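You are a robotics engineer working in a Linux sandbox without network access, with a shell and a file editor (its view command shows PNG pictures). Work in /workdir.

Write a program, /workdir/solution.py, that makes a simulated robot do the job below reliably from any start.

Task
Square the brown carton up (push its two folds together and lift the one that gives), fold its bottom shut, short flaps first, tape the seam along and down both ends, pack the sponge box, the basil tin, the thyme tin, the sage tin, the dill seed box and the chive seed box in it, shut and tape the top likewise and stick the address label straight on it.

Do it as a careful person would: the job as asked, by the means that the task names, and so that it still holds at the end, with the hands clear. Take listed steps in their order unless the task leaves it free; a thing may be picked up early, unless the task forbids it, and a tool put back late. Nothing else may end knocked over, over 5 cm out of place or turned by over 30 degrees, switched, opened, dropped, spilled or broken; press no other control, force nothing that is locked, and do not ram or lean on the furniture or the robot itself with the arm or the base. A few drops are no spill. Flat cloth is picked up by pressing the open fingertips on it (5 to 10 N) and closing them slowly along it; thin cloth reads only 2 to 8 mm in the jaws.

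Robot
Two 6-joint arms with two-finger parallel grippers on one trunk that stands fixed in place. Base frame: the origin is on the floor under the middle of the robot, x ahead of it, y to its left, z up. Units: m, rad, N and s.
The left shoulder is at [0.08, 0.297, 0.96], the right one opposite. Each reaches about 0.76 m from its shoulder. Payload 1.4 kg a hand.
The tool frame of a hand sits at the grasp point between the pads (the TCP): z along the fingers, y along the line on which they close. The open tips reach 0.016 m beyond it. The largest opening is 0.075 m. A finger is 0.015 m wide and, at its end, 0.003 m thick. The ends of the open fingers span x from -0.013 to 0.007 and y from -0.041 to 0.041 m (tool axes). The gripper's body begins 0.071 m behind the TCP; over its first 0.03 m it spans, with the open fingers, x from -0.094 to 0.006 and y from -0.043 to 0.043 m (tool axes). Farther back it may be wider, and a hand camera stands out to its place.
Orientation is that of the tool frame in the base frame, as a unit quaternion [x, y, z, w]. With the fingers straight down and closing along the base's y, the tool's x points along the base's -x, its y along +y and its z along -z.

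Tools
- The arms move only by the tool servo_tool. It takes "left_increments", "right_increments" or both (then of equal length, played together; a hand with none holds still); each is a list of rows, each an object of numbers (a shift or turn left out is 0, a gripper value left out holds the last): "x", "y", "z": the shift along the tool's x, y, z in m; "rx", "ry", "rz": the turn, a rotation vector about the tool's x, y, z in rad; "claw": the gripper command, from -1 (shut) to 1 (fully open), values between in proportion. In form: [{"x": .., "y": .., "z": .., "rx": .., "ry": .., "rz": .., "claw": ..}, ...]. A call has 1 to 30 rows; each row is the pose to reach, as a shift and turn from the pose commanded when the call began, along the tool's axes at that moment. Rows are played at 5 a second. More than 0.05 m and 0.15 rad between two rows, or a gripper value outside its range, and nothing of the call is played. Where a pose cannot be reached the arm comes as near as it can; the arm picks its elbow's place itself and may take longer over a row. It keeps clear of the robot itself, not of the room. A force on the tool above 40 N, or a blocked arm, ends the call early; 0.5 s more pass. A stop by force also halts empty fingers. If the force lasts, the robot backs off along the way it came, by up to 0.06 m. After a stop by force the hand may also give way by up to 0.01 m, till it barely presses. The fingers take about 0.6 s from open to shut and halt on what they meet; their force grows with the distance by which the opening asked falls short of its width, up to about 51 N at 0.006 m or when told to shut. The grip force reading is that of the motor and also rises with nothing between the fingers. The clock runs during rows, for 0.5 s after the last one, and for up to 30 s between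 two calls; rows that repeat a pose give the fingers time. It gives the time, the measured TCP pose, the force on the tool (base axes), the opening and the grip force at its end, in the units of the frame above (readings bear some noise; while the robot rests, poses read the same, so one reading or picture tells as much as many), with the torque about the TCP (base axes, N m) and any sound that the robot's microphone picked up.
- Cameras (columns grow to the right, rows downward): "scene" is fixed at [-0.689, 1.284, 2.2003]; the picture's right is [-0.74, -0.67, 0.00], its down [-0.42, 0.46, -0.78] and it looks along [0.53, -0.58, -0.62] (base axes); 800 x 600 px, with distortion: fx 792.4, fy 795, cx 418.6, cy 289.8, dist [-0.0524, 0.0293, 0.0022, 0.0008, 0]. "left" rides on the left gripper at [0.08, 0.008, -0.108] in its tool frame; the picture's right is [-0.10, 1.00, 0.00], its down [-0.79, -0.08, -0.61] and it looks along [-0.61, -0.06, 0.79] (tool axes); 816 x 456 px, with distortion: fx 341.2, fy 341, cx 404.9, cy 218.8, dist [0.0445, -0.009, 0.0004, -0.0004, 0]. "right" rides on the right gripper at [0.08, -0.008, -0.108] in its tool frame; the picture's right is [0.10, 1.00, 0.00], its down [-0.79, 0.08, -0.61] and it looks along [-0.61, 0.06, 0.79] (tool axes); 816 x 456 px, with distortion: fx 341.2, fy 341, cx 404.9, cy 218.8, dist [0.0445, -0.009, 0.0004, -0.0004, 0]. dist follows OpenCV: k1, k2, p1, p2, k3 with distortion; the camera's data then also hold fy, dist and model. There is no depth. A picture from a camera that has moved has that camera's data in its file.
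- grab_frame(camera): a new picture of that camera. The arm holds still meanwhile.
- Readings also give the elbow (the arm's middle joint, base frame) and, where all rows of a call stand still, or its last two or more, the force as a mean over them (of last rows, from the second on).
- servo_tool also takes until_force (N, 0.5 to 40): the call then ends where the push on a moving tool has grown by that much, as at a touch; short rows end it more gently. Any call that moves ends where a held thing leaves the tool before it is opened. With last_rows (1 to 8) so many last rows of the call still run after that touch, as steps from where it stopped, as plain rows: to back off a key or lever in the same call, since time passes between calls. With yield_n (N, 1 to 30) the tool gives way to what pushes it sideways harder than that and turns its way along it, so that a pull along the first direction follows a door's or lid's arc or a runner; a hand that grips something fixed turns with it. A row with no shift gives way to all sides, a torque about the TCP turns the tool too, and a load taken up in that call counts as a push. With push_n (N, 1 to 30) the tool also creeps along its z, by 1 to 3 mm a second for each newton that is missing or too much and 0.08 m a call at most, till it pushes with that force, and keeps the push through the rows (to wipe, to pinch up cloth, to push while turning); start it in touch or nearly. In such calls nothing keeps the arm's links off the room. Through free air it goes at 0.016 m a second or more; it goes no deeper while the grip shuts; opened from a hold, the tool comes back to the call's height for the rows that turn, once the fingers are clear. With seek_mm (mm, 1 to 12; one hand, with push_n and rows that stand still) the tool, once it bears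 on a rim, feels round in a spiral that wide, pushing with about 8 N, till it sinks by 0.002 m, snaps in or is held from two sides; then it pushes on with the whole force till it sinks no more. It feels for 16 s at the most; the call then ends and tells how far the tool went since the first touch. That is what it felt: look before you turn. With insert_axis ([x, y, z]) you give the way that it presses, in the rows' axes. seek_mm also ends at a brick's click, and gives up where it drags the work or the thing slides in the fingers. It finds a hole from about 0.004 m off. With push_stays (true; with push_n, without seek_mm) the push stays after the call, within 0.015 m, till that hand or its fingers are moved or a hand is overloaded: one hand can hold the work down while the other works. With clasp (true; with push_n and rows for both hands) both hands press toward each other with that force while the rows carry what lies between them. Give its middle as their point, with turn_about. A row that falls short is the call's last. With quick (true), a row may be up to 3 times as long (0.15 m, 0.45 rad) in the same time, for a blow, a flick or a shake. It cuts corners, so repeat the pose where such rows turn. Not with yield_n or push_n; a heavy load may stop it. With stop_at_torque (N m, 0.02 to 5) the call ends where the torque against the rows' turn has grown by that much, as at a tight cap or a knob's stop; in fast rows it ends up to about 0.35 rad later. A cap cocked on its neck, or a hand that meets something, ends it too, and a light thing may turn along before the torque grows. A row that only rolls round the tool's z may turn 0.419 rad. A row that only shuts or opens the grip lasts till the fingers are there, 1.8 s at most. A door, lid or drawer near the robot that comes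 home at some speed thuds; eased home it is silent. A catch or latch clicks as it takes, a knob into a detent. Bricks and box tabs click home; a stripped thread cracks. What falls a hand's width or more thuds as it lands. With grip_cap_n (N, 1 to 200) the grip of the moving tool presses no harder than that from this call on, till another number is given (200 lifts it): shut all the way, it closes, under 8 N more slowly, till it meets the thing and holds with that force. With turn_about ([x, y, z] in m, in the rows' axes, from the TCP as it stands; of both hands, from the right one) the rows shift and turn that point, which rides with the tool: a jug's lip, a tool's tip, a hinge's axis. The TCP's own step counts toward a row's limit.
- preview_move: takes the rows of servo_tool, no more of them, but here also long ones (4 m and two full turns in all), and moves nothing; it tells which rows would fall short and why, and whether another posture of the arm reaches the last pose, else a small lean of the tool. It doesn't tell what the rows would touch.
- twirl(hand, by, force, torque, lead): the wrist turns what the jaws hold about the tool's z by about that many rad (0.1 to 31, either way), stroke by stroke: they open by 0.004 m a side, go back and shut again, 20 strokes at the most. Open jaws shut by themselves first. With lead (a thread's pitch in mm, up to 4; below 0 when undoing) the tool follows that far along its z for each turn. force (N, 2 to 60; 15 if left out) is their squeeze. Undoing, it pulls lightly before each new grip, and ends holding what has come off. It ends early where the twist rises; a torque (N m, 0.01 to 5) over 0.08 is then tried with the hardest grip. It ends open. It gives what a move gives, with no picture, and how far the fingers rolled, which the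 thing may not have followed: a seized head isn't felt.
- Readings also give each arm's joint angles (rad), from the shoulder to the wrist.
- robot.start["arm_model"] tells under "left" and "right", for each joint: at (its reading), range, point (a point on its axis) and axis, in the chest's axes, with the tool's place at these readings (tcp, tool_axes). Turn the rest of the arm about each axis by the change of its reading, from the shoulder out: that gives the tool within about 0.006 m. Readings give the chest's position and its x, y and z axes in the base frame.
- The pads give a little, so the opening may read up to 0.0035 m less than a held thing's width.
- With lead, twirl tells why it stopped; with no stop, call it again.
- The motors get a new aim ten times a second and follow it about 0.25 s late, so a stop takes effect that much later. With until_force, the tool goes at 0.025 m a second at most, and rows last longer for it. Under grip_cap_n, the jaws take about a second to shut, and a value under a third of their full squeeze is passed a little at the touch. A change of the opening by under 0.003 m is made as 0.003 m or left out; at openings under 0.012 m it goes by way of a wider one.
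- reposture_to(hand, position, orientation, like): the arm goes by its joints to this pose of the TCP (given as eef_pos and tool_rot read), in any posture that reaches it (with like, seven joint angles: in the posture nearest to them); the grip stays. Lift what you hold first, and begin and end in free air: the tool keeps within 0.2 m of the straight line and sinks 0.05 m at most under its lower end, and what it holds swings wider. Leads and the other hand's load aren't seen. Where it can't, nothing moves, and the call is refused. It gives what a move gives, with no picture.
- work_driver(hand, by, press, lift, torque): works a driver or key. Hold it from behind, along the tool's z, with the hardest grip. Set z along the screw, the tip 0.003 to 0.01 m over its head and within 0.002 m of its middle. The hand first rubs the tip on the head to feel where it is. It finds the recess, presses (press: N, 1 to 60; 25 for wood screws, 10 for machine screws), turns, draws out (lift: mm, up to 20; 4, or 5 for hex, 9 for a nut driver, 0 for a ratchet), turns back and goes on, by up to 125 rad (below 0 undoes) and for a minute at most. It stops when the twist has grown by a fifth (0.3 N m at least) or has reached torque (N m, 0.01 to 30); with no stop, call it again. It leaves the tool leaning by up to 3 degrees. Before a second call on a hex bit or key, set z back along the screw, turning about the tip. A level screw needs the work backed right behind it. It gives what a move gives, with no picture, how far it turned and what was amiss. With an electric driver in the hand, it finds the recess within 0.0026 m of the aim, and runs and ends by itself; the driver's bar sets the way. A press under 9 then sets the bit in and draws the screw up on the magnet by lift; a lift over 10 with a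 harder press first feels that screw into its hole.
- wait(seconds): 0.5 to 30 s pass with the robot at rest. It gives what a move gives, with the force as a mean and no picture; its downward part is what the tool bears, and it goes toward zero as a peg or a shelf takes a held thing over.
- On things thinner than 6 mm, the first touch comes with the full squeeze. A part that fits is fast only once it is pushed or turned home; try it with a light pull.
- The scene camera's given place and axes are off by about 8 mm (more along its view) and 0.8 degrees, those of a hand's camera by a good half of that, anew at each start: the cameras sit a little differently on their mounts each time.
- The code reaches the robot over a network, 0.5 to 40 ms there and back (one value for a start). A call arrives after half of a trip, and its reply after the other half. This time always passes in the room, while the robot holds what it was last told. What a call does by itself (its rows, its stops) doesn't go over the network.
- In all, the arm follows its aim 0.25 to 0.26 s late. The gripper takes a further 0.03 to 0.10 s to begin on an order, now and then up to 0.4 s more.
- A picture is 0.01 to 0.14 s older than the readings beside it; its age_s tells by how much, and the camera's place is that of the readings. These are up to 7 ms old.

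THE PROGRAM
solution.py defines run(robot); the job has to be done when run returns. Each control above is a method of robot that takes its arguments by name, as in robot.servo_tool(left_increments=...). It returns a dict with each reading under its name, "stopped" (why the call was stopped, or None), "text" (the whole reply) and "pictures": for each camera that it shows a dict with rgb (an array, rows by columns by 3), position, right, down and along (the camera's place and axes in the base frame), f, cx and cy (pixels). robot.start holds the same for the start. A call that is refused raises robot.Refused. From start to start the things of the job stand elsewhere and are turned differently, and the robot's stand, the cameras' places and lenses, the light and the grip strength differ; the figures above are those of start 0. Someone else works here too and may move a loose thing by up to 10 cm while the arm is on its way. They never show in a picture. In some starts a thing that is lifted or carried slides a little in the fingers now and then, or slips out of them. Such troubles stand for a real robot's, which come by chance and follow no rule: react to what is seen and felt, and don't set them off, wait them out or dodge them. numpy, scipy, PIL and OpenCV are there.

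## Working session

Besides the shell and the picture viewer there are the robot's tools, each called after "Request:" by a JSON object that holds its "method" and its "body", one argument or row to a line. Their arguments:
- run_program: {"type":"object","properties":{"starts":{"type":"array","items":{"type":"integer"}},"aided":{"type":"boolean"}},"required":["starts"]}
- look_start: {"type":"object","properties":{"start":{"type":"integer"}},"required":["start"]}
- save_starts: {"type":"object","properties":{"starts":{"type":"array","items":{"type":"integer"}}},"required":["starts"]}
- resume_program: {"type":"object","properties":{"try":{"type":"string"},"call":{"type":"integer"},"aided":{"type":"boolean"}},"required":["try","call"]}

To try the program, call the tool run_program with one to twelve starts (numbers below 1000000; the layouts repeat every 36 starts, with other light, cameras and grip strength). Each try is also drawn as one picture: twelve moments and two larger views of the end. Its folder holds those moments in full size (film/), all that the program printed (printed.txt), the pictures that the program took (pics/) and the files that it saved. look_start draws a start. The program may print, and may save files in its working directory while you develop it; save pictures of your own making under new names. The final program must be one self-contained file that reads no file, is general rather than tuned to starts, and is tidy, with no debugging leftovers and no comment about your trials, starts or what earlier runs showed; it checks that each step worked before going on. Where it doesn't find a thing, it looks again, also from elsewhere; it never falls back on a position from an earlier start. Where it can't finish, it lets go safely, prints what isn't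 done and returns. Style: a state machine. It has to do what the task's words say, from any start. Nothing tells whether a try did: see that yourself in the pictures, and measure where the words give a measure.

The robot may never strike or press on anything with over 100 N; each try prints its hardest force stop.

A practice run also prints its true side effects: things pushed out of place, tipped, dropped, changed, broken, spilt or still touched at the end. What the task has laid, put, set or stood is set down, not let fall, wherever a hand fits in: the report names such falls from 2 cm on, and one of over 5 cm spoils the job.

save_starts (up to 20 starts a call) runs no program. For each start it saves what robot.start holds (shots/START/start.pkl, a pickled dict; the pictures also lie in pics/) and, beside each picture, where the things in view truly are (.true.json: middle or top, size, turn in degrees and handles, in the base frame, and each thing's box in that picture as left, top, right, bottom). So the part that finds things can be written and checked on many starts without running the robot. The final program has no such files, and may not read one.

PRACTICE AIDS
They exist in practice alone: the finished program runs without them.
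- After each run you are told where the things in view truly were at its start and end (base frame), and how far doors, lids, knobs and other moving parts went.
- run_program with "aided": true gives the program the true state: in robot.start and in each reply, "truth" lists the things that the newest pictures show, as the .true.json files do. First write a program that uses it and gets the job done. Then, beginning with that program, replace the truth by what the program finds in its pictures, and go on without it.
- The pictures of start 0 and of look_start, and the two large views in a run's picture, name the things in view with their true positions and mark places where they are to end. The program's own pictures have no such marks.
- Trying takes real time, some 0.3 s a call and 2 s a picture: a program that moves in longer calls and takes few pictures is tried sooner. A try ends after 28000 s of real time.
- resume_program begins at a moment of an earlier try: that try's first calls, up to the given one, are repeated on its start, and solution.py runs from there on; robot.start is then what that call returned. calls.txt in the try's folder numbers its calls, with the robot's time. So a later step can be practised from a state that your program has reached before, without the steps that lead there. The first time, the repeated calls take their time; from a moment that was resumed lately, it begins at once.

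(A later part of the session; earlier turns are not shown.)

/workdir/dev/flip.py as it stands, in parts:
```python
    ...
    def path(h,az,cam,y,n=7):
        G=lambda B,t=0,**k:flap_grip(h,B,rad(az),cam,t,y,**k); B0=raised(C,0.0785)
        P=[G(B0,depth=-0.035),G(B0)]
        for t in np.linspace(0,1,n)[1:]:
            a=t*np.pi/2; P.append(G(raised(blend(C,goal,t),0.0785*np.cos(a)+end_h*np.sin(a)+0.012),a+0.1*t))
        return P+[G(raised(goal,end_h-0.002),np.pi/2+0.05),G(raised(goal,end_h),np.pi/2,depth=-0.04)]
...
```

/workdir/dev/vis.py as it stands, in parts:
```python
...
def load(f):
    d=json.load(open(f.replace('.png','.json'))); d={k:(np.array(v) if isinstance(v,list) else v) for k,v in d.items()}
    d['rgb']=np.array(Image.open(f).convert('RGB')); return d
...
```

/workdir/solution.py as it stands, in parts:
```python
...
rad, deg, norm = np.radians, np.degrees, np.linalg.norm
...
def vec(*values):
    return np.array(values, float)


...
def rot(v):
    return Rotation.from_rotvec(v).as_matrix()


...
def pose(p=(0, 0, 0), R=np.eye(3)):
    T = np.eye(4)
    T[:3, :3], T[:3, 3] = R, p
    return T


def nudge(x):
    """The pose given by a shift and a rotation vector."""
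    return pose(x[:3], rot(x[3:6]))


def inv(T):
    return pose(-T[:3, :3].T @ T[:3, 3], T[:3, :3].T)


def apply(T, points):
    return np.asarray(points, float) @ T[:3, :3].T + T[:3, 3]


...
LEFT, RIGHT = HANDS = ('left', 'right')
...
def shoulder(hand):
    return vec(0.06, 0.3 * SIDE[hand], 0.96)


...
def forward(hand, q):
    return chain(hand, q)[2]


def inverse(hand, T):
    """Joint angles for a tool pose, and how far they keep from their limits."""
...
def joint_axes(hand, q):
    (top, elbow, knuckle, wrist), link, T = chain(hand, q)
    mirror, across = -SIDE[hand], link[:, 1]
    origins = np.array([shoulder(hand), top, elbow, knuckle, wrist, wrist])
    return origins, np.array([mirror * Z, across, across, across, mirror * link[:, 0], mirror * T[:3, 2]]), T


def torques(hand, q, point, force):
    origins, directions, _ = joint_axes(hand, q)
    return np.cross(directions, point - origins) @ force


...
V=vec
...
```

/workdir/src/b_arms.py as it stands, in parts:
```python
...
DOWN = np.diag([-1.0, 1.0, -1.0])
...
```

```bash
cd /workdir && python -c "
import pickle,numpy as np
d=pickle.load(open('runs/050_start13/probe.pkl','rb'))
print(len(d)); print(d[0])
for x in d: print(np.round(x[0]['right_eef_pos'],3), np.round(x[0]['right_joint angles'],2), x[1]['centre'],x[1]['yaw'],x[1]['tilt'], x[1]['handles'] if 'handles' in x[1] else None)
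"; cat dev/vis.py dev/sm.py dev/fm.py dev/fake.py dev/mk.sh
```

```text
45
({'right_eef_pos': [0.365, -0.4823, 1.1497], 'right_tool_rot': [0.32, 0.625, -0.287, 0.651], 'right_contact_force': [1.3, 0.1, -6.1], 'right_mean force': [1.02, 0.47, -6.2], 'right_wrist_torque': [0.03, -0.12, 0.05], 'right_gripper_width': 0.0219, 'right_grasp_force': 51.0, 'right_joint angles': [-0.269, -0.564, 0.0, 2.346, -0.229, 2.19, 0.047], 'right_elbow': [-0.0568, -0.2681, 1.1829], "right joints allow a turn about the tool's z of": [1.92, -2.094]}, {'name': 'green tape gun', 'centre': [0.365, -0.492, 1.105], 'size': [0.307, 0.125, 0.058], 'yaw': 120.0, 'tilt': 87, 'foot_top_z': [0.949, 1.26], 'handles': [[0.381, -0.485, 1.198]]}, array([[ 0.11367617,  0.77551974,  0.62100472,  0.36525866],
       [ 0.00529797,  0.62457437, -0.78094737, -0.48317741],
       [-0.99350373,  0.09206517,  0.06689054,  1.1670827 ],
       [ 0.        ,  0.        ,  0.        ,  1.        ]]))
[ 0.365 -0.482  1.15 ] [-0.27 -0.56  0.    2.35 -0.23  2.19  0.05] [0.365, -0.492, 1.105] 120.0 87 [[0.381, -0.485, 1.198]]
[ 0.375 -0.436  1.116] [-0.28 -0.43  0.    1.98  0.53  1.93  0.35] [0.36, -0.435, 1.075] 127.0 59 [[0.401, -0.462, 1.156]]
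[ 0.37  -0.195  0.982] [ 0.46 -0.18  0.    2.07  0.67  1.99  0.64] [0.348, -0.214, 0.957] 164.0 36 [[0.425, -0.218, 1.012]]
[ 0.298 -0.114  1.093] [ 0.51 -0.28  0.    1.74  0.99  1.32  0.17] [0.287, -0.142, 1.063] -161.0 38 [[0.354, -0.102, 1.118]]
[ 0.322 -0.076  1.088] [ 0.27 -0.22  0.    2.05  0.41  0.64  0.52] [0.31, -0.084, 1.053] 178.0 66 [[0.391, -0.079, 1.104]]
[ 0.336 -0.092  1.19 ] [ 0.32 -0.56  0.    2.18 -0.01  1.02  0.72] [0.341, -0.092, 1.142] 146.0 84 [[0.387, -0.119, 1.221]]
[ 0.303 -0.053  1.04 ] [ 0.7  -0.56  0.    2.49  0.02  1.58  0.94] [0.295, -0.06, 0.993] 148.0 64 [[0.36, -0.09, 1.056]]
[ 0.443 -0.032  1.183] [ 0.52 -0.18  0.    2.05 -0.19  1.59  1.69] [0.44, -0.009, 1.145] 119.0 79 [[0.488, -0.091, 1.152]]
[ 0.325 -0.234  1.006] [ 0.07 -0.53  0.    2.27  0.76  1.54  1.23] [0.303, -0.219, 0.977] 110.0 34 [[0.348, -0.298, 1.007]]
[ 0.306 -0.1    1.176] [ 0.16 -0.42  0.    2.01  0.51  0.66  1.32] [0.287, -0.092, 1.152] 148.0 69 [[0.371, -0.137, 1.15]]
[ 0.38  -0.242  0.95 ] [-0.33  0.21  0.    2.15  0.81  0.63  1.47] [0.376, -0.216, 0.966] 75.0 50 [[0.377, -0.279, 0.894]]
[ 0.365 -0.404  0.91 ] [-0.58  0.16  0.    2.    0.78  1.26  0.77] [0.347, -0.374, 0.898] 104.0 18 [[0.386, -0.461, 0.903]]
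[ 0.42  -0.337  1.06 ] [-0.55 -0.18  0.    2.25  0.04  0.62  0.95] [0.418, -0.316, 1.028] 114.0 72 [[0.459, -0.397, 1.057]]
[ 0.332 -0.443  1.127] [-1.05 -0.46  0.    2.32  0.09  0.5   1.22] [0.346, -0.414, 1.099] 86.0 78 [[0.343, -0.508, 1.114]]
[ 0.297 -0.408  1.113] [-1.13 -0.57  0.    2.34  0.47  0.41  1.14] [0.309, -0.375, 1.095] 87.0 74 [[0.309, -0.47, 1.09]]
[ 0.271 -0.387  1.044] [-0.87 -0.85  0.    2.4   0.65  0.93  0.19] [0.268, -0.376, 1.002] 111.0 65 [[0.297, -0.422, 1.08]]
[ 0.33  -0.341  1.032] [-0.58 -0.8   0.    2.61  0.15  0.88  0.19] [0.333, -0.341, 0.986] 121.0 77 [[0.358, -0.365, 1.074]]
[ 0.284 -0.17   1.096] [-0.09 -0.97  0.    2.78 -0.23  0.75  1.26] [0.287, -0.153, 1.056] 126.0 89 [[0.337, -0.223, 1.098]]
[ 0.311 -0.295  1.13 ] [-0.73 -0.59  0.    2.78 -1.35  0.31  1.14] [0.338, -0.293, 1.09] 95.0 107 [[0.332, -0.332, 1.177]]
[ 0.516 -0.304  1.005] [-0.36  0.28  0.    2.08 -0.34  0.65  1.22] [0.512, -0.282, 0.976] 118.0 72 [[0.562, -0.362, 0.989]]
[ 0.583 -0.428  0.984] [-0.25  0.49  0.    2.26 -1.3   1.7   0.63] [0.606, -0.431, 0.93] 54.0 98 [[0.577, -0.463, 1.015]]
[ 0.515 -0.483  1.013] [-0.07  0.39  0.    2.12 -0.88  2.88  1.13] [0.542, -0.487, 0.967] 4.0 92 [[0.474, -0.492, 1.034]]
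[ 0.307 -0.174  1.194] [ 1.05 -0.8   0.    2.61 -0.47  2.88  1.9 ] [0.336, -0.145, 1.172] 68.0 89 [[0.303, -0.229, 1.146]]
[ 0.341 -0.26   1.181] [ 0.63 -0.73  0.    2.18  0.53  2.72  1.76] [0.361, -0.246, 1.14] 55.0 81 [[0.315, -0.317, 1.183]]
[ 0.305 -0.431  1.03 ] [-0.09 -0.76  0.    2.56  0.44  2.51  1.68] [0.321, -0.419, 0.985] 30.0 70 [[0.261, -0.461, 1.046]]
[ 0.537 -0.385  0.944] [-0.15  0.48  0.    1.41  0.88  1.9   1.63] [0.528, -0.357, 0.916] 71.0 30 [[0.516, -0.441, 0.958]]
[ 0.487 -0.498  1.202] [-0.1   0.31  0.    1.15  0.6   2.89  0.61] [0.48, -0.503, 1.162] 29.0 89 [[0.492, -0.504, 1.257]]
[ 0.522 -0.42   0.938] [ 0.07  0.88  0.    1.11  1.07  2.53 -0.74] [0.522, -0.444, 0.952] -142.0 49 [[0.576, -0.386, 0.899]]
[0.287 0.058 1.062] [ 1.38  0.4   0.    1.4   1.05  2.5  -1.05] [0.322, 0.044, 1.073] -54.0 49 [[0.267, 0.098, 1.017]]
[ 0.266 -0.016  1.196] [ 1.34 -0.11  0.    1.44  1.1   2.22 -1.28] [0.299, -0.03, 1.198] -44.0 48 [[0.227, 0.023, 1.166]]
[ 0.296 -0.     1.137] [ 1.3  -0.2   0.    1.97  0.26  2.4  -1.03] [0.326, -0.024, 1.134] -62.0 70 [[0.276, 0.057, 1.132]]
[ 0.352 -0.369  0.908] [ 0.14  0.02  0.    2.25  0.75  2.   -1.63] [0.376, -0.39, 0.906] -78.0 17 [[0.341, -0.305, 0.879]]
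[ 0.308 -0.425  1.054] [ 0.19 -0.24  0.    2.3   1.01  2.74 -1.81] [0.342, -0.436, 1.062] -53.0 59 [[0.295, -0.398, 0.988]]
[ 0.53  -0.31   0.926] [ 0.03  0.53  0.    1.39  0.98  1.46 -1.72] [0.551, -0.327, 0.913] -77.0 17 [[0.513, -0.241, 0.93]]
[ 0.576 -0.333  1.08 ] [-0.18  0.29  0.    1.4   0.59  0.96 -1.22] [0.596, -0.352, 1.053] -83.0 60 [[0.574, -0.278, 1.108]]
[ 0.567 -0.325  1.129] [-0.35  0.24  0.    1.76 -0.24  0.28 -1.29] [0.607, -0.335, 1.115] -29.0 90 [[0.529, -0.292, 1.148]]
[0.585 0.082 1.148] [ 0.5   0.67  0.    1.41 -0.72  0.78 -1.58] [0.624, 0.084, 1.145] -9.0 94 [[0.534, 0.099, 1.117]]
[ 0.249 -0.027  1.17 ] [ 0.86 -0.76  0.    2.57 -0.44  1.18 -0.78] [0.293, -0.03, 1.145] -2.0 101 [[0.211, -0.022, 1.192]]
[ 0.344 -0.224  1.189] [ 0.05 -0.86  0.    2.3   0.2   0.97 -1.09] [0.377, -0.244, 1.169] -48.0 87 [[0.317, -0.179, 1.204]]
[ 0.359 -0.293  1.088] [-0.5  -0.59  0.    2.84 -0.88  0.26 -1.24] [0.399, -0.306, 1.084] -35.0 93 [[0.322, -0.25, 1.087]]
[ 0.355 -0.32   1.139] [-0.62 -0.62  0.    2.71 -0.69  0.18 -1.79] [0.388, -0.329, 1.148] -38.0 89 [[0.322, -0.277, 1.103]]
[ 0.437 -0.409  1.017] [ 0.05  0.09  0.    2.71 -1.33  2.17 -1.27] [0.442, -0.442, 1.006] -114.0 93 [[0.482, -0.356, 1.018]]
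[ 0.551 -0.     1.129] [ 0.85  0.82  0.    1.1  -0.48  2.81 -1.67] [0.561, -0.026, 1.137] -105.0 91 [[0.586, 0.063, 1.114]]
[0.357 0.188 1.169] [ 1.32  0.7   0.    1.11 -0.38  2.71 -1.49] [0.382, 0.161, 1.168] -73.0 92 [[0.355, 0.252, 1.162]]
[ 0.616 -0.22   1.111] [-0.13  0.83  0.    0.6   0.76  0.4  -0.14] [0.619, -0.221, 1.063] 168.0 81 [[0.652, -0.223, 1.152]]
import json,numpy as np,cv2
from PIL import Image
def load(f):
    d=json.load(open(f.replace('.png','.json'))); d={k:(np.array(v) if isinstance(v,list) else v) for k,v in d.items()}
    d['rgb']=np.array(Image.open(f).convert('RGB')); return d
def proj(p,P):
    R=np.array([p['right'],p['down'],p['along']]); c=(np.asarray(P)-p['position'])@R.T
    x,y=c[...,0]/c[...,2],c[...,1]/c[...,2]; k1,k2,p1,p2,k3=p['dist']; r=x*x+y*y; g=1+k1*r+k2*r*r+k3*r**3
    return np.stack([p['cx']+p['f']*(x*g+2*p1*x*y+p2*(r+2*x*x)),p['cy']+p['fy']*(y*g+p1*(r+2*y*y)+2*p2*x*y)],-1)
def ray(p,uv):
    K=np.array([[p['f'],0,p['cx']],[0,p['fy'],p['cy']],[0,0,1]])
    n=cv2.undistortPoints(np.array(uv,float).reshape(-1,1,2),K,p['dist']).reshape(-1,2)
    return np.c_[n,np.ones(len(n))]@np.array([p['right'],p['down'],p['along']])
def onz(p,uv,z):
    d=ray(p,uv); return p['position']+d*((z-p['position'][2])/d[:,2])[:,None]
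def ortho(p,c,z,half=(0.16,0.1),res=0.0004,yaw=0,grid=0.02,gam=0.6):
    a=np.arange(half[0],-half[0],-res); b=np.arange(half[1],-half[1],-res); A,B=np.meshgrid(a,b,indexing='ij')
    P=np.stack([c[0]+A*np.cos(yaw)-B*np.sin(yaw),c[1]+A*np.sin(yaw)+B*np.cos(yaw),A*0+z],-1)
    uv=proj(p,P).astype('f4'); im=cv2.remap(p['rgb'],uv[...,0],uv[...,1],cv2.INTER_CUBIC)
    im=((im/255.)**gam*255).astype('uint8').copy()
    if grid:
      for g in np.arange(-20,21)*grid:
        i=int(round((half[0]-g)/res)); j=int(round((half[1]-g)/res))
        if 0<=i<len(a): im[i,::3]=(0,255,255); cv2.putText(im,'%d'%round(g*1e3),(2,i),0,0.35,(255,255,255))
        if 0<=j<len(b): im[::3,j]=(0,255,255); cv2.putText(im,'%d'%round(g*1e3),(j,10),0,0.35,(255,255,255))
    return im
import pickle
def shot(run,k): return pickle.load(open(f'/workdir/runs/{run}/shot{k:02d}.pkl','rb'))
def plane(p,O,A,B,ra,rb,res=0.0005,grid=0.02,gam=0.5):
    """columns along A (ra), rows along B (rb)"""
    a=np.arange(*ra,res); b=np.arange(*rb,res); Bb,Aa=np.meshgrid(b,a,indexing='ij')
    uv=proj(p,O+Aa[...,None]*A+Bb[...,None]*B).astype('f4'); im=cv2.remap(p['rgb'],uv[...,0],uv[...,1],cv2.INTER_CUBIC)
    im=((im/255.)**gam*255).astype('uint8').copy()
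    for g in (np.arange(-30,31)*grid if grid else []):
        i=int(round((g-rb[0])/res)); j=int(round((g-ra[0])/res))
        if 0<=i<len(b): im[i,::4]=(0,255,255); cv2.putText(im,'%d'%round(g*1e3),(2,i),0,0.35,(255,255,0))
        if 0<=j<len(a): im[::4,j]=(0,255,255); cv2.putText(im,'%d'%round(g*1e3),(j,10),0,0.35,(255,255,0))
    return im
import sys; sys.path.insert(0,'/workdir/dev')
from vis import *
import glob,argparse
from PIL import ImageDraw
a=argparse.ArgumentParser(); a.add_argument('run'); a.add_argument('ks',nargs='*',type=int); a.add_argument('-c',type=int,default=2); a.add_argument('-s',type=float,default=1.0); a.add_argument('-g',type=float,default=0.7); a.add_argument('-crop',type=int,nargs=4)
a=a.parse_args()
a.run='' if a.run=='.' else a.run
run=sorted(glob.glob(f'/workdir/runs/{a.run}*'))[-1].split('/')[-1]
ks=a.ks or sorted(int(f.split('shot')[-1][:-4]) for f in glob.glob(f'/workdir/runs/{run}/shot*.pkl'))
import os; os.path.exists('/tmp/m.png') and os.remove('/tmp/m.png')
ims=[]
for k in ks:
    p=shot(run,k); im=Image.fromarray((255*(p['rgb']/255.)**a.g).astype('uint8'))
    if p['cam']!='scene':
        if p['down'][2]>0: im=im.rotate(180)
    elif a.crop: im=im.crop(a.crop); im=im.resize((int(im.width*456/im.height),456),Image.BICUBIC)
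    else: im=im.resize((608,456),Image.LANCZOS)
    im=im.resize((int(im.width*a.s),int(im.height*a.s)),Image.LANCZOS); ImageDraw.Draw(im).text((3,3),f"{k} {p['cam']} {p.get('tag','')}",fill=(255,255,0)); ims.append(im)
w=max(i.width for i in ims); h=max(i.height for i in ims); W=Image.new('RGB',(w*a.c,h*((len(ims)+a.c-1)//a.c)))
for i,im in enumerate(ims): W.paste(im,((i%a.c)*w,(i//a.c)*h))
W.save('/tmp/m.png')
import sys,glob
from PIL import Image,ImageDraw
run=sorted(glob.glob(f'/workdir/runs/{sys.argv[1]}*'))[-1]; crop=tuple(map(int,sys.argv[2].split(','))); ks=list(map(int,sys.argv[3:])) or range(12)
fs=sorted(glob.glob(run+'/film/*.png')); w=400; ims=[]
for k in ks:
    im=Image.open(fs[k]).convert('RGB').crop(crop); im=im.resize((w,int(im.height*w/im.width)),Image.BICUBIC); ImageDraw.Draw(im).text((3,3),fs[k].split('/')[-1],fill=(255,255,0)); ims.append(im)
c=min(4,len(ims)) if len(ims)!=6 else 3; h=ims[0].height; W=Image.new('RGB',(w*c,h*((len(ims)+c-1)//c)))
for i,im in enumerate(ims): W.paste(im,((i%c)*w,(i//c)*h))
W.save('/tmp/m.png')
"""offline kinematic robot: python dev/fake.py RUN TAG  (runs solution.py from that mark)"""
import sys,pickle,os,numpy as np,time
from scipy.spatial.transform import Rotation as Ro
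sys.path.insert(0,'/workdir'); import solution as S
class Fake:
    Refused=RuntimeError
    def __init__(s,run,tag):
        start=int(run.split('start')[1]); m=[x for x in pickle.load(open(f'/workdir/runs/{run}/marks.pkl','rb')) if x['tag']==tag][-1]
        s.clock=m['clock']; s.T={h:np.eye(4) for h in S.HANDS}; s.w={h:0.0 for h in S.HANDS}; s.truth=list(m['truth'].values()); s.start=s.rep()
        g=S.Rig(s); g.calibrate(np.array(S.CAL[start][0]),np.array(S.CAL[start][1]))
        s.T={h:g.told(h,m['cmd'][h]) for h in S.HANDS}; s.start=s.rep(); s.start['right_eef_pos']=m['pos']; s.log=[]
    def rep(s):
        r=dict(clock=s.clock,stopped=None,text='',truth=s.truth)
        for h,T in s.T.items():
            r[h+'_eef_pos']=T[:3,3].tolist(); r[h+'_tool_rot']=Ro.from_matrix(T[:3,:3]).as_quat().tolist(); r[h+'_gripper_width']=s.w[h]; r[h+'_contact_force']=[0,0,0]; r[h+'_grasp_force']=0; r[h+'_wrist_torque']=[0,0,0]
        return r
    def servo_tool(s,**k):
        for h in S.HANDS:
            rows=k.get(h+'_increments')
            if not rows: continue
            last=T0=s.T[h]
            for r in rows:
                T=T0@S.nudge([r.get(a,0) for a in ('x','y','z','rx','ry','rz')]); d,a=S.apart(last,T); last=T
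                if d>0.05 or a>0.15: print('  FAKE: row too long',h,round(d,3),round(a,3))
                if 'claw' in r: s.w[h]=(r['claw']+1)*0.0375
            s.T[h]=T; n=len(rows)
        s.clock+=0.2*n+0.5; return s.rep()
    def wait(s,seconds): return s.rep()
    def grab_frame(s,camera):
        r=s.rep(); r['pictures']={camera:dict(rgb=np.zeros((4,4,3),np.uint8))}; return r
if __name__=='__main__':
    os.makedirs('/tmp/fake',exist_ok=True); os.chdir('/tmp/fake'); t=time.time(); r=Fake(sys.argv[1],sys.argv[2]); S.run(r); print('clock',r.clock,'cpu',time.time()-t)
#!/bin/bash
cd /workdir; cat src/[a-c]_*.py dev/cached.py dev/dev.py "$@" > solution.py
```

```bash
cd /workdir && cat > dev/pr.py <<'EOF'
import sys; sys.path.insert(0,'/workdir')
from solution import *
d=pickle.load(open('runs/050_start13/probe.pkl','rb'))
h=RIGHT
TT=[pose(x[0]['right_eef_pos'],Rotation.from_quat(x[0]['right_tool_rot']).as_matrix()) for x in d]
Q=np.array([inverse(h,T)[0] for T in TT]); QA=np.array([inverse(h,x[2])[0] for x in d])
C=np.array([x[1]['centre'] for x in d]); Hd=np.array([x[1]['handles'][0] for x in d]); tilt=np.array([x[1]['tilt'] for x in d])
H=REV
def loadtq(q):
    T=forward(h,q); return torques(h,q,apply(T@inv(H),GUN_MASS_AT),-GUN_WEIGHT)
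def gtq(hand,q):
    origins, directions, T = joint_axes(hand, q)
    centres = np.r_[(origins[1:4] + origins[2:5]) / 2, [origins[4], origins[4] + T[:3, :3] @ vec(0.005, 0, 0.07)]]
    weights = 9.81 * vec(1.4, 1.0, 0.45, 0.4, 0.75) * (np.arange(1, 6) >= np.arange(6)[:, None])
    moments = weights @ centres - weights.sum(1)[:, None] * origins
    return (np.cross(Z, moments) * directions).sum(1)
LT=np.array([loadtq(q) for q in Q]); GT=np.array([gtq(h,q) for q in Q])
DQ=np.r_[np.zeros((1,6)),np.diff(Q,axis=0)]
blocks={'gun':(6,0.05),'hd':(3,0.002),'off':(6,0.1),'org':(3,0.02),'rot':(3,0.03),'give':(6,0.03),'lgive':(6,0.05),'play':(6,0.02),'scale':(6,0.05),'sin':(6,0.05),'cos':(6,0.05),'back':(6,0.02),'sin2':(6,0.05),'cos2':(6,0.05)}
def model(P,i):
    q=Q[i]; g=lambda k:P.get(k,np.zeros(blocks[k][0]))
    b=q+g('off')+g('give')*(GT[i]+LT[i])+g('lgive')*LT[i]+g('play')*np.tanh((GT[i]+LT[i])/0.05)+g('scale')*(q-Q.mean(0))+g('sin')*np.sin(q)+g('cos')*np.cos(q)+g('back')*np.sign(DQ[i])+g('sin2')*np.sin(2*q)+g('cos2')*np.cos(2*q)
    T=forward(h,b); s=shoulder(h)
    T=pose(s+g('org'),rot(g('rot')))@pose(-s)@T
    return T@inv(H)@nudge(g('gun'))
def fit(names,show=True):
    def un(x):
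        P={};k=0
        for n in names: P[n]=x[k:k+blocks[n][0]]; k+=blocks[n][0]
        return P
    sig=np.concatenate([np.full(*blocks[n]) for n in names])
    def res(x,raw=False):
        P=un(x); G=[model(P,i) for i in range(len(Q))]
        r=np.array([np.r_[(g[:3,3]-C[i])*1e3,(apply(g,V(-0.093,-0.017,0)+P.get('hd',0))-Hd[i])*1e3,(deg(np.arccos(g[2,2]))-tilt[i])] for i,g in enumerate(G)])
        return r if raw else np.r_[r.ravel(),x/sig]
    s=least_squares(res,np.zeros(len(sig)),x_scale=sig,loss='soft_l1'); r=res(s.x,True); P=un(s.x)
    print(names,'rms',np.sqrt((r**2).mean(0)).round(2))
    if show:
        for n in names: print('   ',n,(P[n]*1e3).round(1))
    return r,P
if __name__=='__main__':
    fit(['gun','off']); fit(['gun','off','org']); fit(['gun','off','org','give']); r,P=fit(['gun','off','org','give','play','lgive'])
    r,P=fit(['gun','off','org','rot','give','play','scale'])
    print(r.round(1))
EOF
python dev/pr.py
```

```text
['gun', 'off'] rms [4.97 6.45 5.03 5.73 5.51 4.9  2.22]
    gun [-18.6   0.6 -13.   -1.2 107.2   1.4]
    off [ -5.3  34.2 -25.6  67.4  -5.9  -7.2]
['gun', 'off', 'org'] rms [1.61 2.25 1.66 2.15 2.35 1.69 2.19]
    gun [-20.9   0.1  -5.   -0.3 106.7   1.5]
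    off [  1.    4.4 -12.5  83.5 -11.7  -7.2]
    org [14.5 -1.2 -6.8]
['gun', 'off', 'org', 'give'] rms [1.39 1.95 1.68 2.29 2.18 1.61 2.16]
    gun [-20.5   0.1  -5.8  -0.3 106.1   1.6]
    off [  1.3   0.  -17.4  75.8 -10.   -8. ]
    org [14.2 -1.3 -5.6]
    give [ 0.   0.3  1.   6.2 13.9  1. ]
['gun', 'off', 'org', 'give', 'play', 'lgive'] rms [1.38 1.82 1.64 2.22 2.17 1.56 2.13]
    gun [-20.3   0.   -6.   -0.7 105.6   1.8]
    off [  0.8   2.6 -15.   73.5 -10.   -8.6]
    org [14.  -1.2 -5.4]
    give [ 0.   0.4  0.  10.8 -9.2  7.7]
    play [-0.  -1.5 -0.6  1.6  6.2 -6.7]
    lgive [ -0.   -1.4   4.6 -14.   27.4  19.3]
['gun', 'off', 'org', 'rot', 'give', 'play', 'scale'] rms [1.47 1.72 1.64 2.09 2.02 1.6  2.1 ]
    gun [-20.2   0.1  -5.4  -0.5 105.8   2. ]
    off [  1.    8.8 -14.1  79.2 -10.3  -9.2]
    org [14.5 -1.2 -6.3]
    rot [ 1.5 -7.3  0.1]
    give [-0.   0.8  0.   4.9 14.1 21. ]
    play [ 0.  -2.2 -0.6  1.8  5.  -6. ]
    scale [-2.  -6.4 -0.3  0.9  7.9 -1.7]
[[ 1.3 -4.6 -0.7 -4.6  2.8 -0.8  5.9]
 [ 2.5 -1.5 -2.5 -3.9  4.2  1.8  5.7]
 [ 1.3  0.5 -4.2 -5.1  2.8  3.6  6.5]
 [ 1.4  1.7 -3.7 -3.4 -4.   3.7  5.1]
 [ 1.4  3.3 -1.7 -1.9 -6.6  1.   2.9]
 [ 1.8  4.3 -0.9 -5.2 -3.3 -1.   4.7]
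 [ 3.3  2.5 -1.6 -4.5 -2.1  2.2  3.4]
 [ 5.1  1.1 -1.5 -4.1 -2.6  1.1 -0.5]
 [ 1.3 -1.3 -0.9 -1.2 -0.6  0.6  0.6]
 [ 0.5  1.8  0.1 -1.2  0.3  0.8 -0.3]
 [-0.2 -1.2 -1.8 -1.1 -2.7  1.1 -2. ]
 [-0.4 -1.9  0.2 -1.4 -1.5 -1.2  0. ]
 [-1.4  0.5  0.2  0.8  2.5  0.3 -0.4]
 [-1.5 -1.   0.5  1.2 -0.4  0.2 -0. ]
 [-1.5 -0.4 -0.6  0.3  0.2 -0.7 -0.7]
 [-0.9  0.3  1.1  1.  -0.2 -0.6 -1.4]
 [-0.4  0.3  0.6  0.5 -0.9 -0.1 -1.5]
 [-1.4  0.   0.6  0.7  2.6 -0.3 -0.6]
 [-1.9 -0.4 -0.8  1.   0.4 -1.4 -1.9]
 [-0.6  0.6  0.1  0.3  1.9 -0.3  0.3]
 [ 0.2  1.7 -0.5  2.2  0.3 -1.3 -0.7]
 [-0.3  1.2  0.8  0.2  0.4 -0.3 -0.8]
 [ 0.1  0.8  2.4 -0.   0.2  2.3  0.8]
 [ 0.2 -0.9 -0.2  0.9 -0.6  0.2 -0.4]
 [-0.7  0.2  0.6  1.2 -1.2  0.3 -0.8]
 [-0.4 -1.6 -0.2  0.  -2.  -1.  -0.7]
 [-0.1  1.4 -0.2  0.6  0.6 -1.5 -1.1]
 [ 0.6  1.8  0.4 -0.1  0.4 -0.5  0.9]
 [-1.4 -0.5  0.4  0.4 -0.9 -0.4 -0.1]
 [ 1.5 -1.8 -0.2  2.9 -1.  -0.7 -0.2]
 [ 0.9 -1.4  0.3  3.  -0.9 -0.4  0.2]
 [-0.5  0.2  0.1  0.3 -1.2 -1.   0.4]
 [-0.3  1.3  0.2 -0.1 -0.5  0.5  0.6]
 [-0.2 -0.4 -0.5  0.6 -1.  -1.4 -0.8]
 [-1.6 -1.8  0.4  0.7 -1.2 -0.  -0.6]
 [-1.  -0.5  0.1 -0.3 -0.3  0.2 -0.6]
 [-1.  -0.4 -0.1 -0.   0.7  0.3  0.3]
 [-0.6  1.9 -0.5 -0.1  3.  -0.4 -0.7]
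 [-0.1 -0.  -0.5  1.3  0.2 -0.3 -0.7]
 [-1.3 -0.   0.5 -0.9 -0.7  0.5  0.1]
 [-1.3  0.3  0.9 -0.8 -0.2  1.3  0.2]
 [ 1.8  4.8  1.4  1.8  3.8  0.6 -0.3]
 [-0.1  1.8 -0.5  1.7  0.7 -0.1 -0.1]
 [-1.1  1.5  1.9  0.3  1.3  2.3  0.4]
 [ 2.9 -0.6  7.2  3.  -0.3  6.8  0. ]]
```

```bash
cd /workdir && cat dev/base0.py | head -60; cat dev/ba3.py; python -c "
import pickle
for n in (12,13):
    d=pickle.load(open(f'dev/cal{n}.pkl','rb')); print(type(d),len(d)); print([type(x) for x in d]); 
"; ls runs/004_start13 runs/004_start12 runs/003_start13 shots/13; cat runs/004_start13/calls.txt | head -50
```

```text
import numpy as np, time
from scipy.spatial.transform import Rotation as Rot, Slerp
np.set_printoptions(precision=4, suppress=True, linewidth=200)
def rv(v): return Rot.from_rotvec(v).as_matrix()
DOWN = np.diag([-1.0, 1.0, -1.0])
def Rz(a): return rv([0,0,a])
def Ry(a): return rv([0,a,0])
def Rx(a): return rv([a,0,0])
class Rig:
    def __init__(s, robot):
        s.robot=robot; s.r=robot.start
        s.cmd={h:s.pose(h) for h in ('left','right')}
    def pose(s,h):
        return np.array(s.r[h+'_eef_pos']), Rot.from_quat(s.r[h+'_tool_rot']).as_matrix()
    def move(s, step=0.04, turn=0.13, **k):
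        tg={h:k.pop(h) for h in ('left','right') if h in k}
        n=1
        for h,t in tg.items():
            p0,R0=s.cmd[h]
            n=max(n,int(np.ceil(np.linalg.norm(t[0]-p0)/step)),int(np.ceil(Rot.from_matrix(R0.T@t[1]).magnitude()/turn)))
        st=dict(s.cmd)
        for a in range(0,n,30):
            args={}
            for h,t in tg.items():
                p0,R0=st[h]; pc,Rc=s.cmd[h]; rows=[]
                w=Rot.from_matrix(R0.T@t[1]).as_rotvec()
                for i in range(a+1,min(n,a+30)+1):
                    p=p0+(np.array(t[0])-p0)*i/n; R=R0@rv(w*i/n)
                    d=Rc.T@(p-pc); e=Rot.from_matrix(Rc.T@R).as_rotvec()
                    row=dict(zip(('x','y','z','rx','ry','rz'),map(float,[*d,*e])))
                    if len(t)>2: row['claw']=t[2]
                    rows.append(row)
                s.cmd[h]=(p,R); args[h+'_increments']=rows
            s.r=s.robot.servo_tool(**args,**k)
        return s.r
import sys,pickle; sys.path.insert(0,'/workdir/dev')
from lib import *
from scipy.optimize import least_squares
log,truth=pickle.load(open(sys.argv[1],'rb')); R,p,e,P=pickle.load(open(sys.argv[1]+'.ba','rb'))
def torques(h,q):
    def U(q):
        pts,B,T=chain(h,q); sh,el,fa,w=pts
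        return 9.81*(1.4*(sh[2]+el[2])/2+1.0*(el[2]+fa[2])/2+0.45*(fa[2]+w[2])/2+0.4*w[2]+0.75*(w+T[:3,:3]@V(0.005,0,0.07))[2])
    return np.array([-(U(q+np.eye(6)[i]*1e-4)-U(q))/1e-4 for i in range(6)])
Q=[ik(l[0],l[2])[0] for l in log]; TAU=[torques(l[0],q) for l,q in zip(log,Q)]
def fit(use):
    def res(x,raw=False):
        G=pose(x[:3],rv(x[3:6])); s=1+x[6]; out=[]
        for i,l in enumerate(log):
            h=l[0]; a=x[7+HANDS.index(h)*30:][:30]*use
            T=fk(h,Q[i]+a[:6]+a[12:18]*TAU[i]+a[18:24]*np.tanh(TAU[i]/0.05))@mount(h)@pose(a[6:9],rv(a[9:12]))
            T=pose(a[24:27],np.eye(3))@T
            c=apply(G,(p[i]-V(.4,0,.9))*s)+V(.4,0,.9)
            out.append(np.r_[(T[:3,3]-c)*1e3,deg(logr(T[:3,:3].T@G[:3,:3]@R[i]))*5])
        out=np.array(out)
        return out if raw else np.r_[out.ravel(),x[7:]*5]
    x=least_squares(res,np.zeros(67),loss='soft_l1').x; o=res(x,1)
    print('rms mm',np.sqrt((o[:,:3]**2).mean()).round(2),'deg',(np.sqrt((o[:,3:]**2).mean())/5).round(2),'gauge',x[:7])
    for k in range(2):
        a=x[7+30*k:][:30]; print(HANDS[k],'off',deg(a[:6]).round(1),'cam',(a[6:9]*1e3).round(1),deg(a[9:12]).round(1),'k',deg(a[12:18]).round(2),'play',deg(a[18:24]).round(2),'base',(a[24:27]*1e3).round(1))
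        if use[12]==0 and use[24]==0:
            E=np.array([(fk(HANDS[k],q+a[:6])-fk(HANDS[k],q))[:3,3]*1e3 for q,l in zip(Q,log) if l[0]==HANDS[k]]); print('   tcp err mean',E.mean(0).round(1),'sd',E.std(0).round(1))
    return o
u=np.zeros(30); u[:12]=1; fit(u)
u[24:27]=1; fit(u); u[24:27]=0
u[12:18]=1; fit(u)
u[18:24]=1; o=fit(u)
<class 'tuple'> 5
[<class 'list'>, <class 'list'>, <class 'numpy.ndarray'>, <class 'dict'>, <class 'dict'>]
<class 'tuple'> 5
[<class 'list'>, <class 'list'>, <class 'numpy.ndarray'>, <class 'dict'>, <class 'dict'>]
runs/003_start13:
calls.txt
film
film.png
pics
printed.txt
solution.py

runs/004_start12:
cal.pkl
cal.pkl.ba
cal.pkl.trk
calls.txt
film
film.png
pics
printed.txt
solution.py

runs/004_start13:
cal.pkl
cal.pkl.ba
cal.pkl.trk
calls.txt
film
film.png
pics
printed.txt
solution.py

shots/13:
pics
start.pkl
1 5.2 s servo_tool
2 7.5 s servo_tool
3 7.6 s grab_frame
4 10.5 s servo_tool
5 10.6 s grab_frame
6 12.9 s servo_tool
7 13.0 s grab_frame
8 15.7 s servo_tool
9 15.8 s grab_frame
10 17.7 s servo_tool
11 17.7 s grab_frame
12 20.7 s servo_tool
13 20.7 s grab_frame
14 22.9 s servo_tool
15 22.9 s grab_frame
16 26.7 s servo_tool
17 26.7 s grab_frame
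18 28.5 s servo_tool
19 28.5 s grab_frame
20 30.5 s servo_tool
21 30.5 s grab_frame
22 32.5 s servo_tool
23 32.5 s grab_frame
24 34.9 s servo_tool
25 34.9 s grab_frame
26 37.6 s servo_tool
27 37.7 s grab_frame
28 40.4 s servo_tool
29 40.4 s grab_frame
30 43.8 s servo_tool
31 43.8 s grab_frame
32 48.4 s servo_tool
33 48.4 s grab_frame
34 52.2 s servo_tool
35 52.2 s grab_frame
36 55.0 s servo_tool
37 55.0 s grab_frame
38 57.6 s servo_tool
39 57.6 s grab_frame
40 60.2 s servo_tool
41 60.2 s grab_frame
42 63.0 s servo_tool
43 63.0 s grab_frame
44 66.2 s servo_tool
45 66.2 s grab_frame
46 70.0 s servo_tool
47 74.1 s servo_tool
48 74.1 s grab_frame
49 77.5 s servo_tool
50 77.5 s grab_frame
```

```bash
cd /workdir && tail -32 runs/004_start13/solution.py; python -c "
import pickle,numpy as np
d=pickle.load(open('dev/cal13.pkl','rb')); print(len(d[0]),d[0][0].keys(),d[0][0]['pic'].keys(),len(d[1]),d[3].keys(), list(d[4])[:5])
s=pickle.load(open('shots/13/start.pkl','rb')); print(s.keys()); print(s['text'][:1500])
"
```

```text
            rows+=seg[1:]; cur=nx
        return s.play(rows+[rows[-1]]*dwell,**k)
    def claw(s,h,c,n=3,**k): return s.play([{h:(s.cmd[h],c)}]*n,**k)
    def show(s,tag='',hands=HANDS):
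        for h in hands:
            T=s.at(h); C=s.cmd[h]
            print(f"{tag} t={s.r['clock']} {h} p={T[:3,3]} err={np.round((T[:3,3]-C[:3,3])*1e3,1)} rot={np.round(deg(logr(T[:3,:3]@C[:3,:3].T)),1)} F={s.force(h)} w={s.width(h)} g={s.r[h+'_grasp_force']}", s.r.get('sound',''))
def mount(h):
    sg=SIDE[h]; return pose([0.08,-0.008*sg,-0.1077],aim([-0.609,0.059*sg,0.791],[0.097*sg,0.9953,0]))
def lookat(h,eye,target,up=V(0,0,1)):
    f=unit(V(*target)-V(*eye))
    return pose(eye,aim(f,np.cross(up,f)))@inv(mount(h))
import pickle
def run(robot):
    g=Rig(robot); rng=np.random.default_rng(1); log=[]
    park={'left':pose([0.15,0.58,1.0],Rz(0.8)@DOWN),'right':pose([0.15,-0.58,1.0],Rz(-0.8)@DOWN)}
    for h,o in (('left','right'),('right','left')):
        g.go(**{o:park[o]},joint=True)
        n=0
        while n<22:
            p=V(rng.uniform(0.3,0.55),rng.uniform(-0.1,0.4) if h=='left' else rng.uniform(-0.35,0.15),rng.uniform(0.9,1.1))
            R=rv(rng.normal(0,0.45,3))@Ry(-0.45)@DOWN
            T=pose(p,R); C=T@mount(h)
            d=unit(V(0.6,0.12,0.8)-C[:3,3])
            if room(h,T)<0.15 or d@C[:3,2]<0.88: continue
            n+=1
            g.go(**{h:T},joint=True,dwell=2); g.show('',[h])
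            pic=g.pic(h); log.append((h,T,g.at(h),g.q(h),pic))
    g.pic('scene')
    pickle.dump((log,g.truth),open('cal.pkl','wb'))
    for t in g.truth.values():
        if 'gun' in t['name'] or 'label' in t['name'] or 'board' in t['name'] or not any(k in t['name'] for k in ['carton',' tin','box']): print(t)
44 dict_keys(['hand', 'q', 'pic']) dict_keys(['position', 'right', 'down', 'along', 'f', 'cx', 'cy', 'fy', 'dist', 'model', 'age_s', 'rgb']) 2079 dict_keys(['X', 'C', 'jit', 'cov', 'px', 'count']) ['brown carton', 'sponge box', 'brown carton inside', 'basil tin', 'thyme tin']
dict_keys(['stopped', 'text', 'clock', 'left_eef_pos', 'left_tool_rot', 'left_contact_force', 'left_wrist_torque', 'left_gripper_width', 'left_grasp_force', 'left_joint angles', 'left_elbow', 'right_eef_pos', 'right_tool_rot', 'right_contact_force', 'right_wrist_torque', 'right_gripper_width', 'right_grasp_force', 'right_joint angles', 'right_elbow', 'chest position', 'chest axes', 'pictures', 'arm_model'])
clock: 0.0
left_eef_pos: [0.3146, 0.3617, 0.9657]
left_tool_rot: [0.003, 1.0, 0.003, 0.001]
left_contact_force: [-0.1, 0.9, -0.3]
left_wrist_torque: [-0.01, 0.01, 0.01]
left_gripper_width: 0.075
left_grasp_force: 0.2
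left_joint angles: [-0.201, 0.124, 0.0, 1.752, 1.265, 1.576, -0.204]
left_elbow: [0.1108, 0.3101, 1.222]
right_eef_pos: [0.2727, 0.0191, 0.9665]
right_tool_rot: [-0.002, 1.0, 0.006, 0.0]
right_contact_force: [-0.9, -0.7, -0.1]
right_wrist_torque: [0.03, 0.02, -0.01]
right_gripper_width: 0.075
right_grasp_force: 0.2
right_joint angles: [0.89, 0.541, 0.0, 1.187, 1.403, 1.562, 0.887]
right_elbow: [0.158, -0.179, 1.186]
chest position: [-0.0, 0.0002, 0.9598]
chest axes: [[1.0, 0.0, 0.0], [0.0, 1.0, 0.0], [0.0, 0.0, 1.0]]
```

View /workdir/start0/pics/000_scene.png

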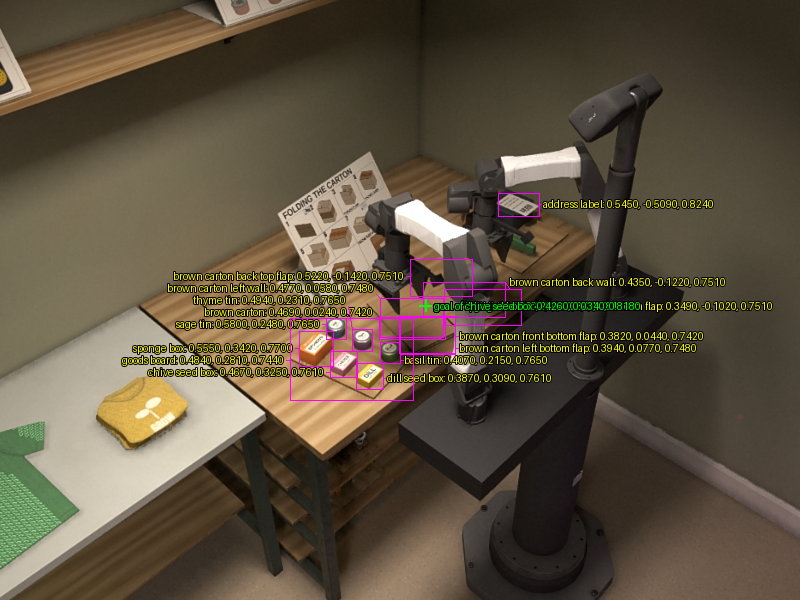

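```bash
cd /workdir && cat > /tmp/t.py <<'EOF'
import sys; sys.path.insert(0,'/workdir'); sys.path.insert(0,'/workdir/dev')
import pr
from pr import *
# drop the first 8 and last 4 (slides)
keep=slice(8,41)
for n in ('Q','C','Hd','tilt','LT','GT','DQ'): setattr(pr,n,getattr(pr,n)[keep])
for names in (['gun','off','org'],['gun','off','org','give'],['gun','off','org','give','play'],['gun','off','org','give','back'],['gun','off','org','give','play','scale'],['gun','off','org','give','sin','cos']):
    r,P=fit(names)
    for q in ([0.89,0.541,1.187,1.403,1.562,0.887],inverse(RIGHT,pose((0.35,-0.25,0.95),DOWN))[0]):
        q=np.array(q); print('   err',((forward(RIGHT,q+P['off']+P.get('give',0)*gtq(RIGHT,q))-forward(RIGHT,q))[:3,3]+P['org'])*1e3)
print(gtq(RIGHT,q))
EOF
python /tmp/t.py
```

```text
['gun', 'off', 'org'] rms [0.93 1.23 0.91 1.06 1.27 0.75 0.58]
    gun [-21.4   0.1  -5.5  -2.2 120.7   1.7]
    off [  0.5   4.1 -13.8  85.1 -12.1  -8.4]
    org [14.8 -0.8 -7.2]
   err [  2.1739 -13.2107  -2.2821]
   err [-2.0611 -1.4842 -0.9924]
['gun', 'off', 'org', 'give'] rms [0.86 1.07 0.82 0.96 1.17 0.6  0.66]
    gun [-21.    0.3  -6.1  -1.8 119.2   1.8]
    off [  0.6   0.8 -24.4  78.8 -11.6  -9. ]
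    org [14.5 -1.  -6. ]
    give [-0.   0.2  1.9  4.   9.   0.9]
   err [  2.9424 -12.249   -0.9349]
   err [-0.699  -1.5169  0.3275]
['gun', 'off', 'org', 'give', 'play'] rms [0.88 1.06 0.78 0.96 1.12 0.61 0.65]
    gun [-21.    0.2  -6.2  -1.9 119.2   1.9]
    off [  0.3   1.1 -21.1  78.5 -11.6  -9.1]
    org [14.4 -0.8 -6.1]
    give [0.  0.2 1.6 4.7 3.8 6.5]
    play [ 0.  -0.6 -0.8 -0.4  3.5 -1.8]
   err [  2.8793 -12.3406  -1.4052]
   err [-0.969  -1.5234 -0.098 ]
['gun', 'off', 'org', 'give', 'back'] rms [0.61 0.87 0.76 0.75 0.88 0.58 0.67]
    gun [-20.9   0.2  -6.   -2.  119.7   1.7]
    off [  2.2   1.8 -23.4  78.9 -10.4  -8.6]
    org [14.2 -1.4 -6.2]
    give [ 0.   0.2  1.6  4.3  8.5 -3.8]
    back [-2.5 -0.7  0.2 -0.3 -0.  -2.1]
   err [  2.4926 -12.314   -1.268 ]
   err [-0.7892 -1.6316  0.0851]
['gun', 'off', 'org', 'give', 'play', 'scale'] rms [0.86 1.05 0.72 0.94 1.11 0.63 0.64]
    gun [-21.    0.2  -6.1  -1.9 118.7   1.9]
    off [ -0.1  -2.6 -19.   80.8 -11.8  -9.2]
    org [15.  -0.7 -6.1]
    give [0.  0.5 1.4 3.4 5.3 5.1]
    play [-0.  -0.2 -0.7 -0.4  3.1 -1.5]
    scale [ 2.1 -0.9  0.2 -1.   1.1 -0.5]
   err [  3.0074 -12.9919  -1.2008]
   err [-1.2956 -1.6473  0.1937]
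['gun', 'off', 'org', 'give', 'sin', 'cos'] rms [0.8  0.92 0.79 0.92 1.1  0.6  0.68]
    gun [-20.9   0.4  -6.1  -1.7 118.5   1.5]
    off [  3.8  -9.3 -19.5  80.   -6.6  -7.5]
    org [14.9 -1.1 -5.3]
    give [ 0.   0.6  2.3  4.4 11.4  4.1]
    sin [ 0.7 -1.1 -5.   0.7 -8.6  1.1]
    cos [-3.6  7.7  0.5 -4.  -0.4 -6. ]
   err [  1.9305 -13.5994   0.6649]
   err [-2.222  -1.8372  1.7909]
[ 0.      7.2946  5.1342 -0.0364  0.0054  0.    ]
```

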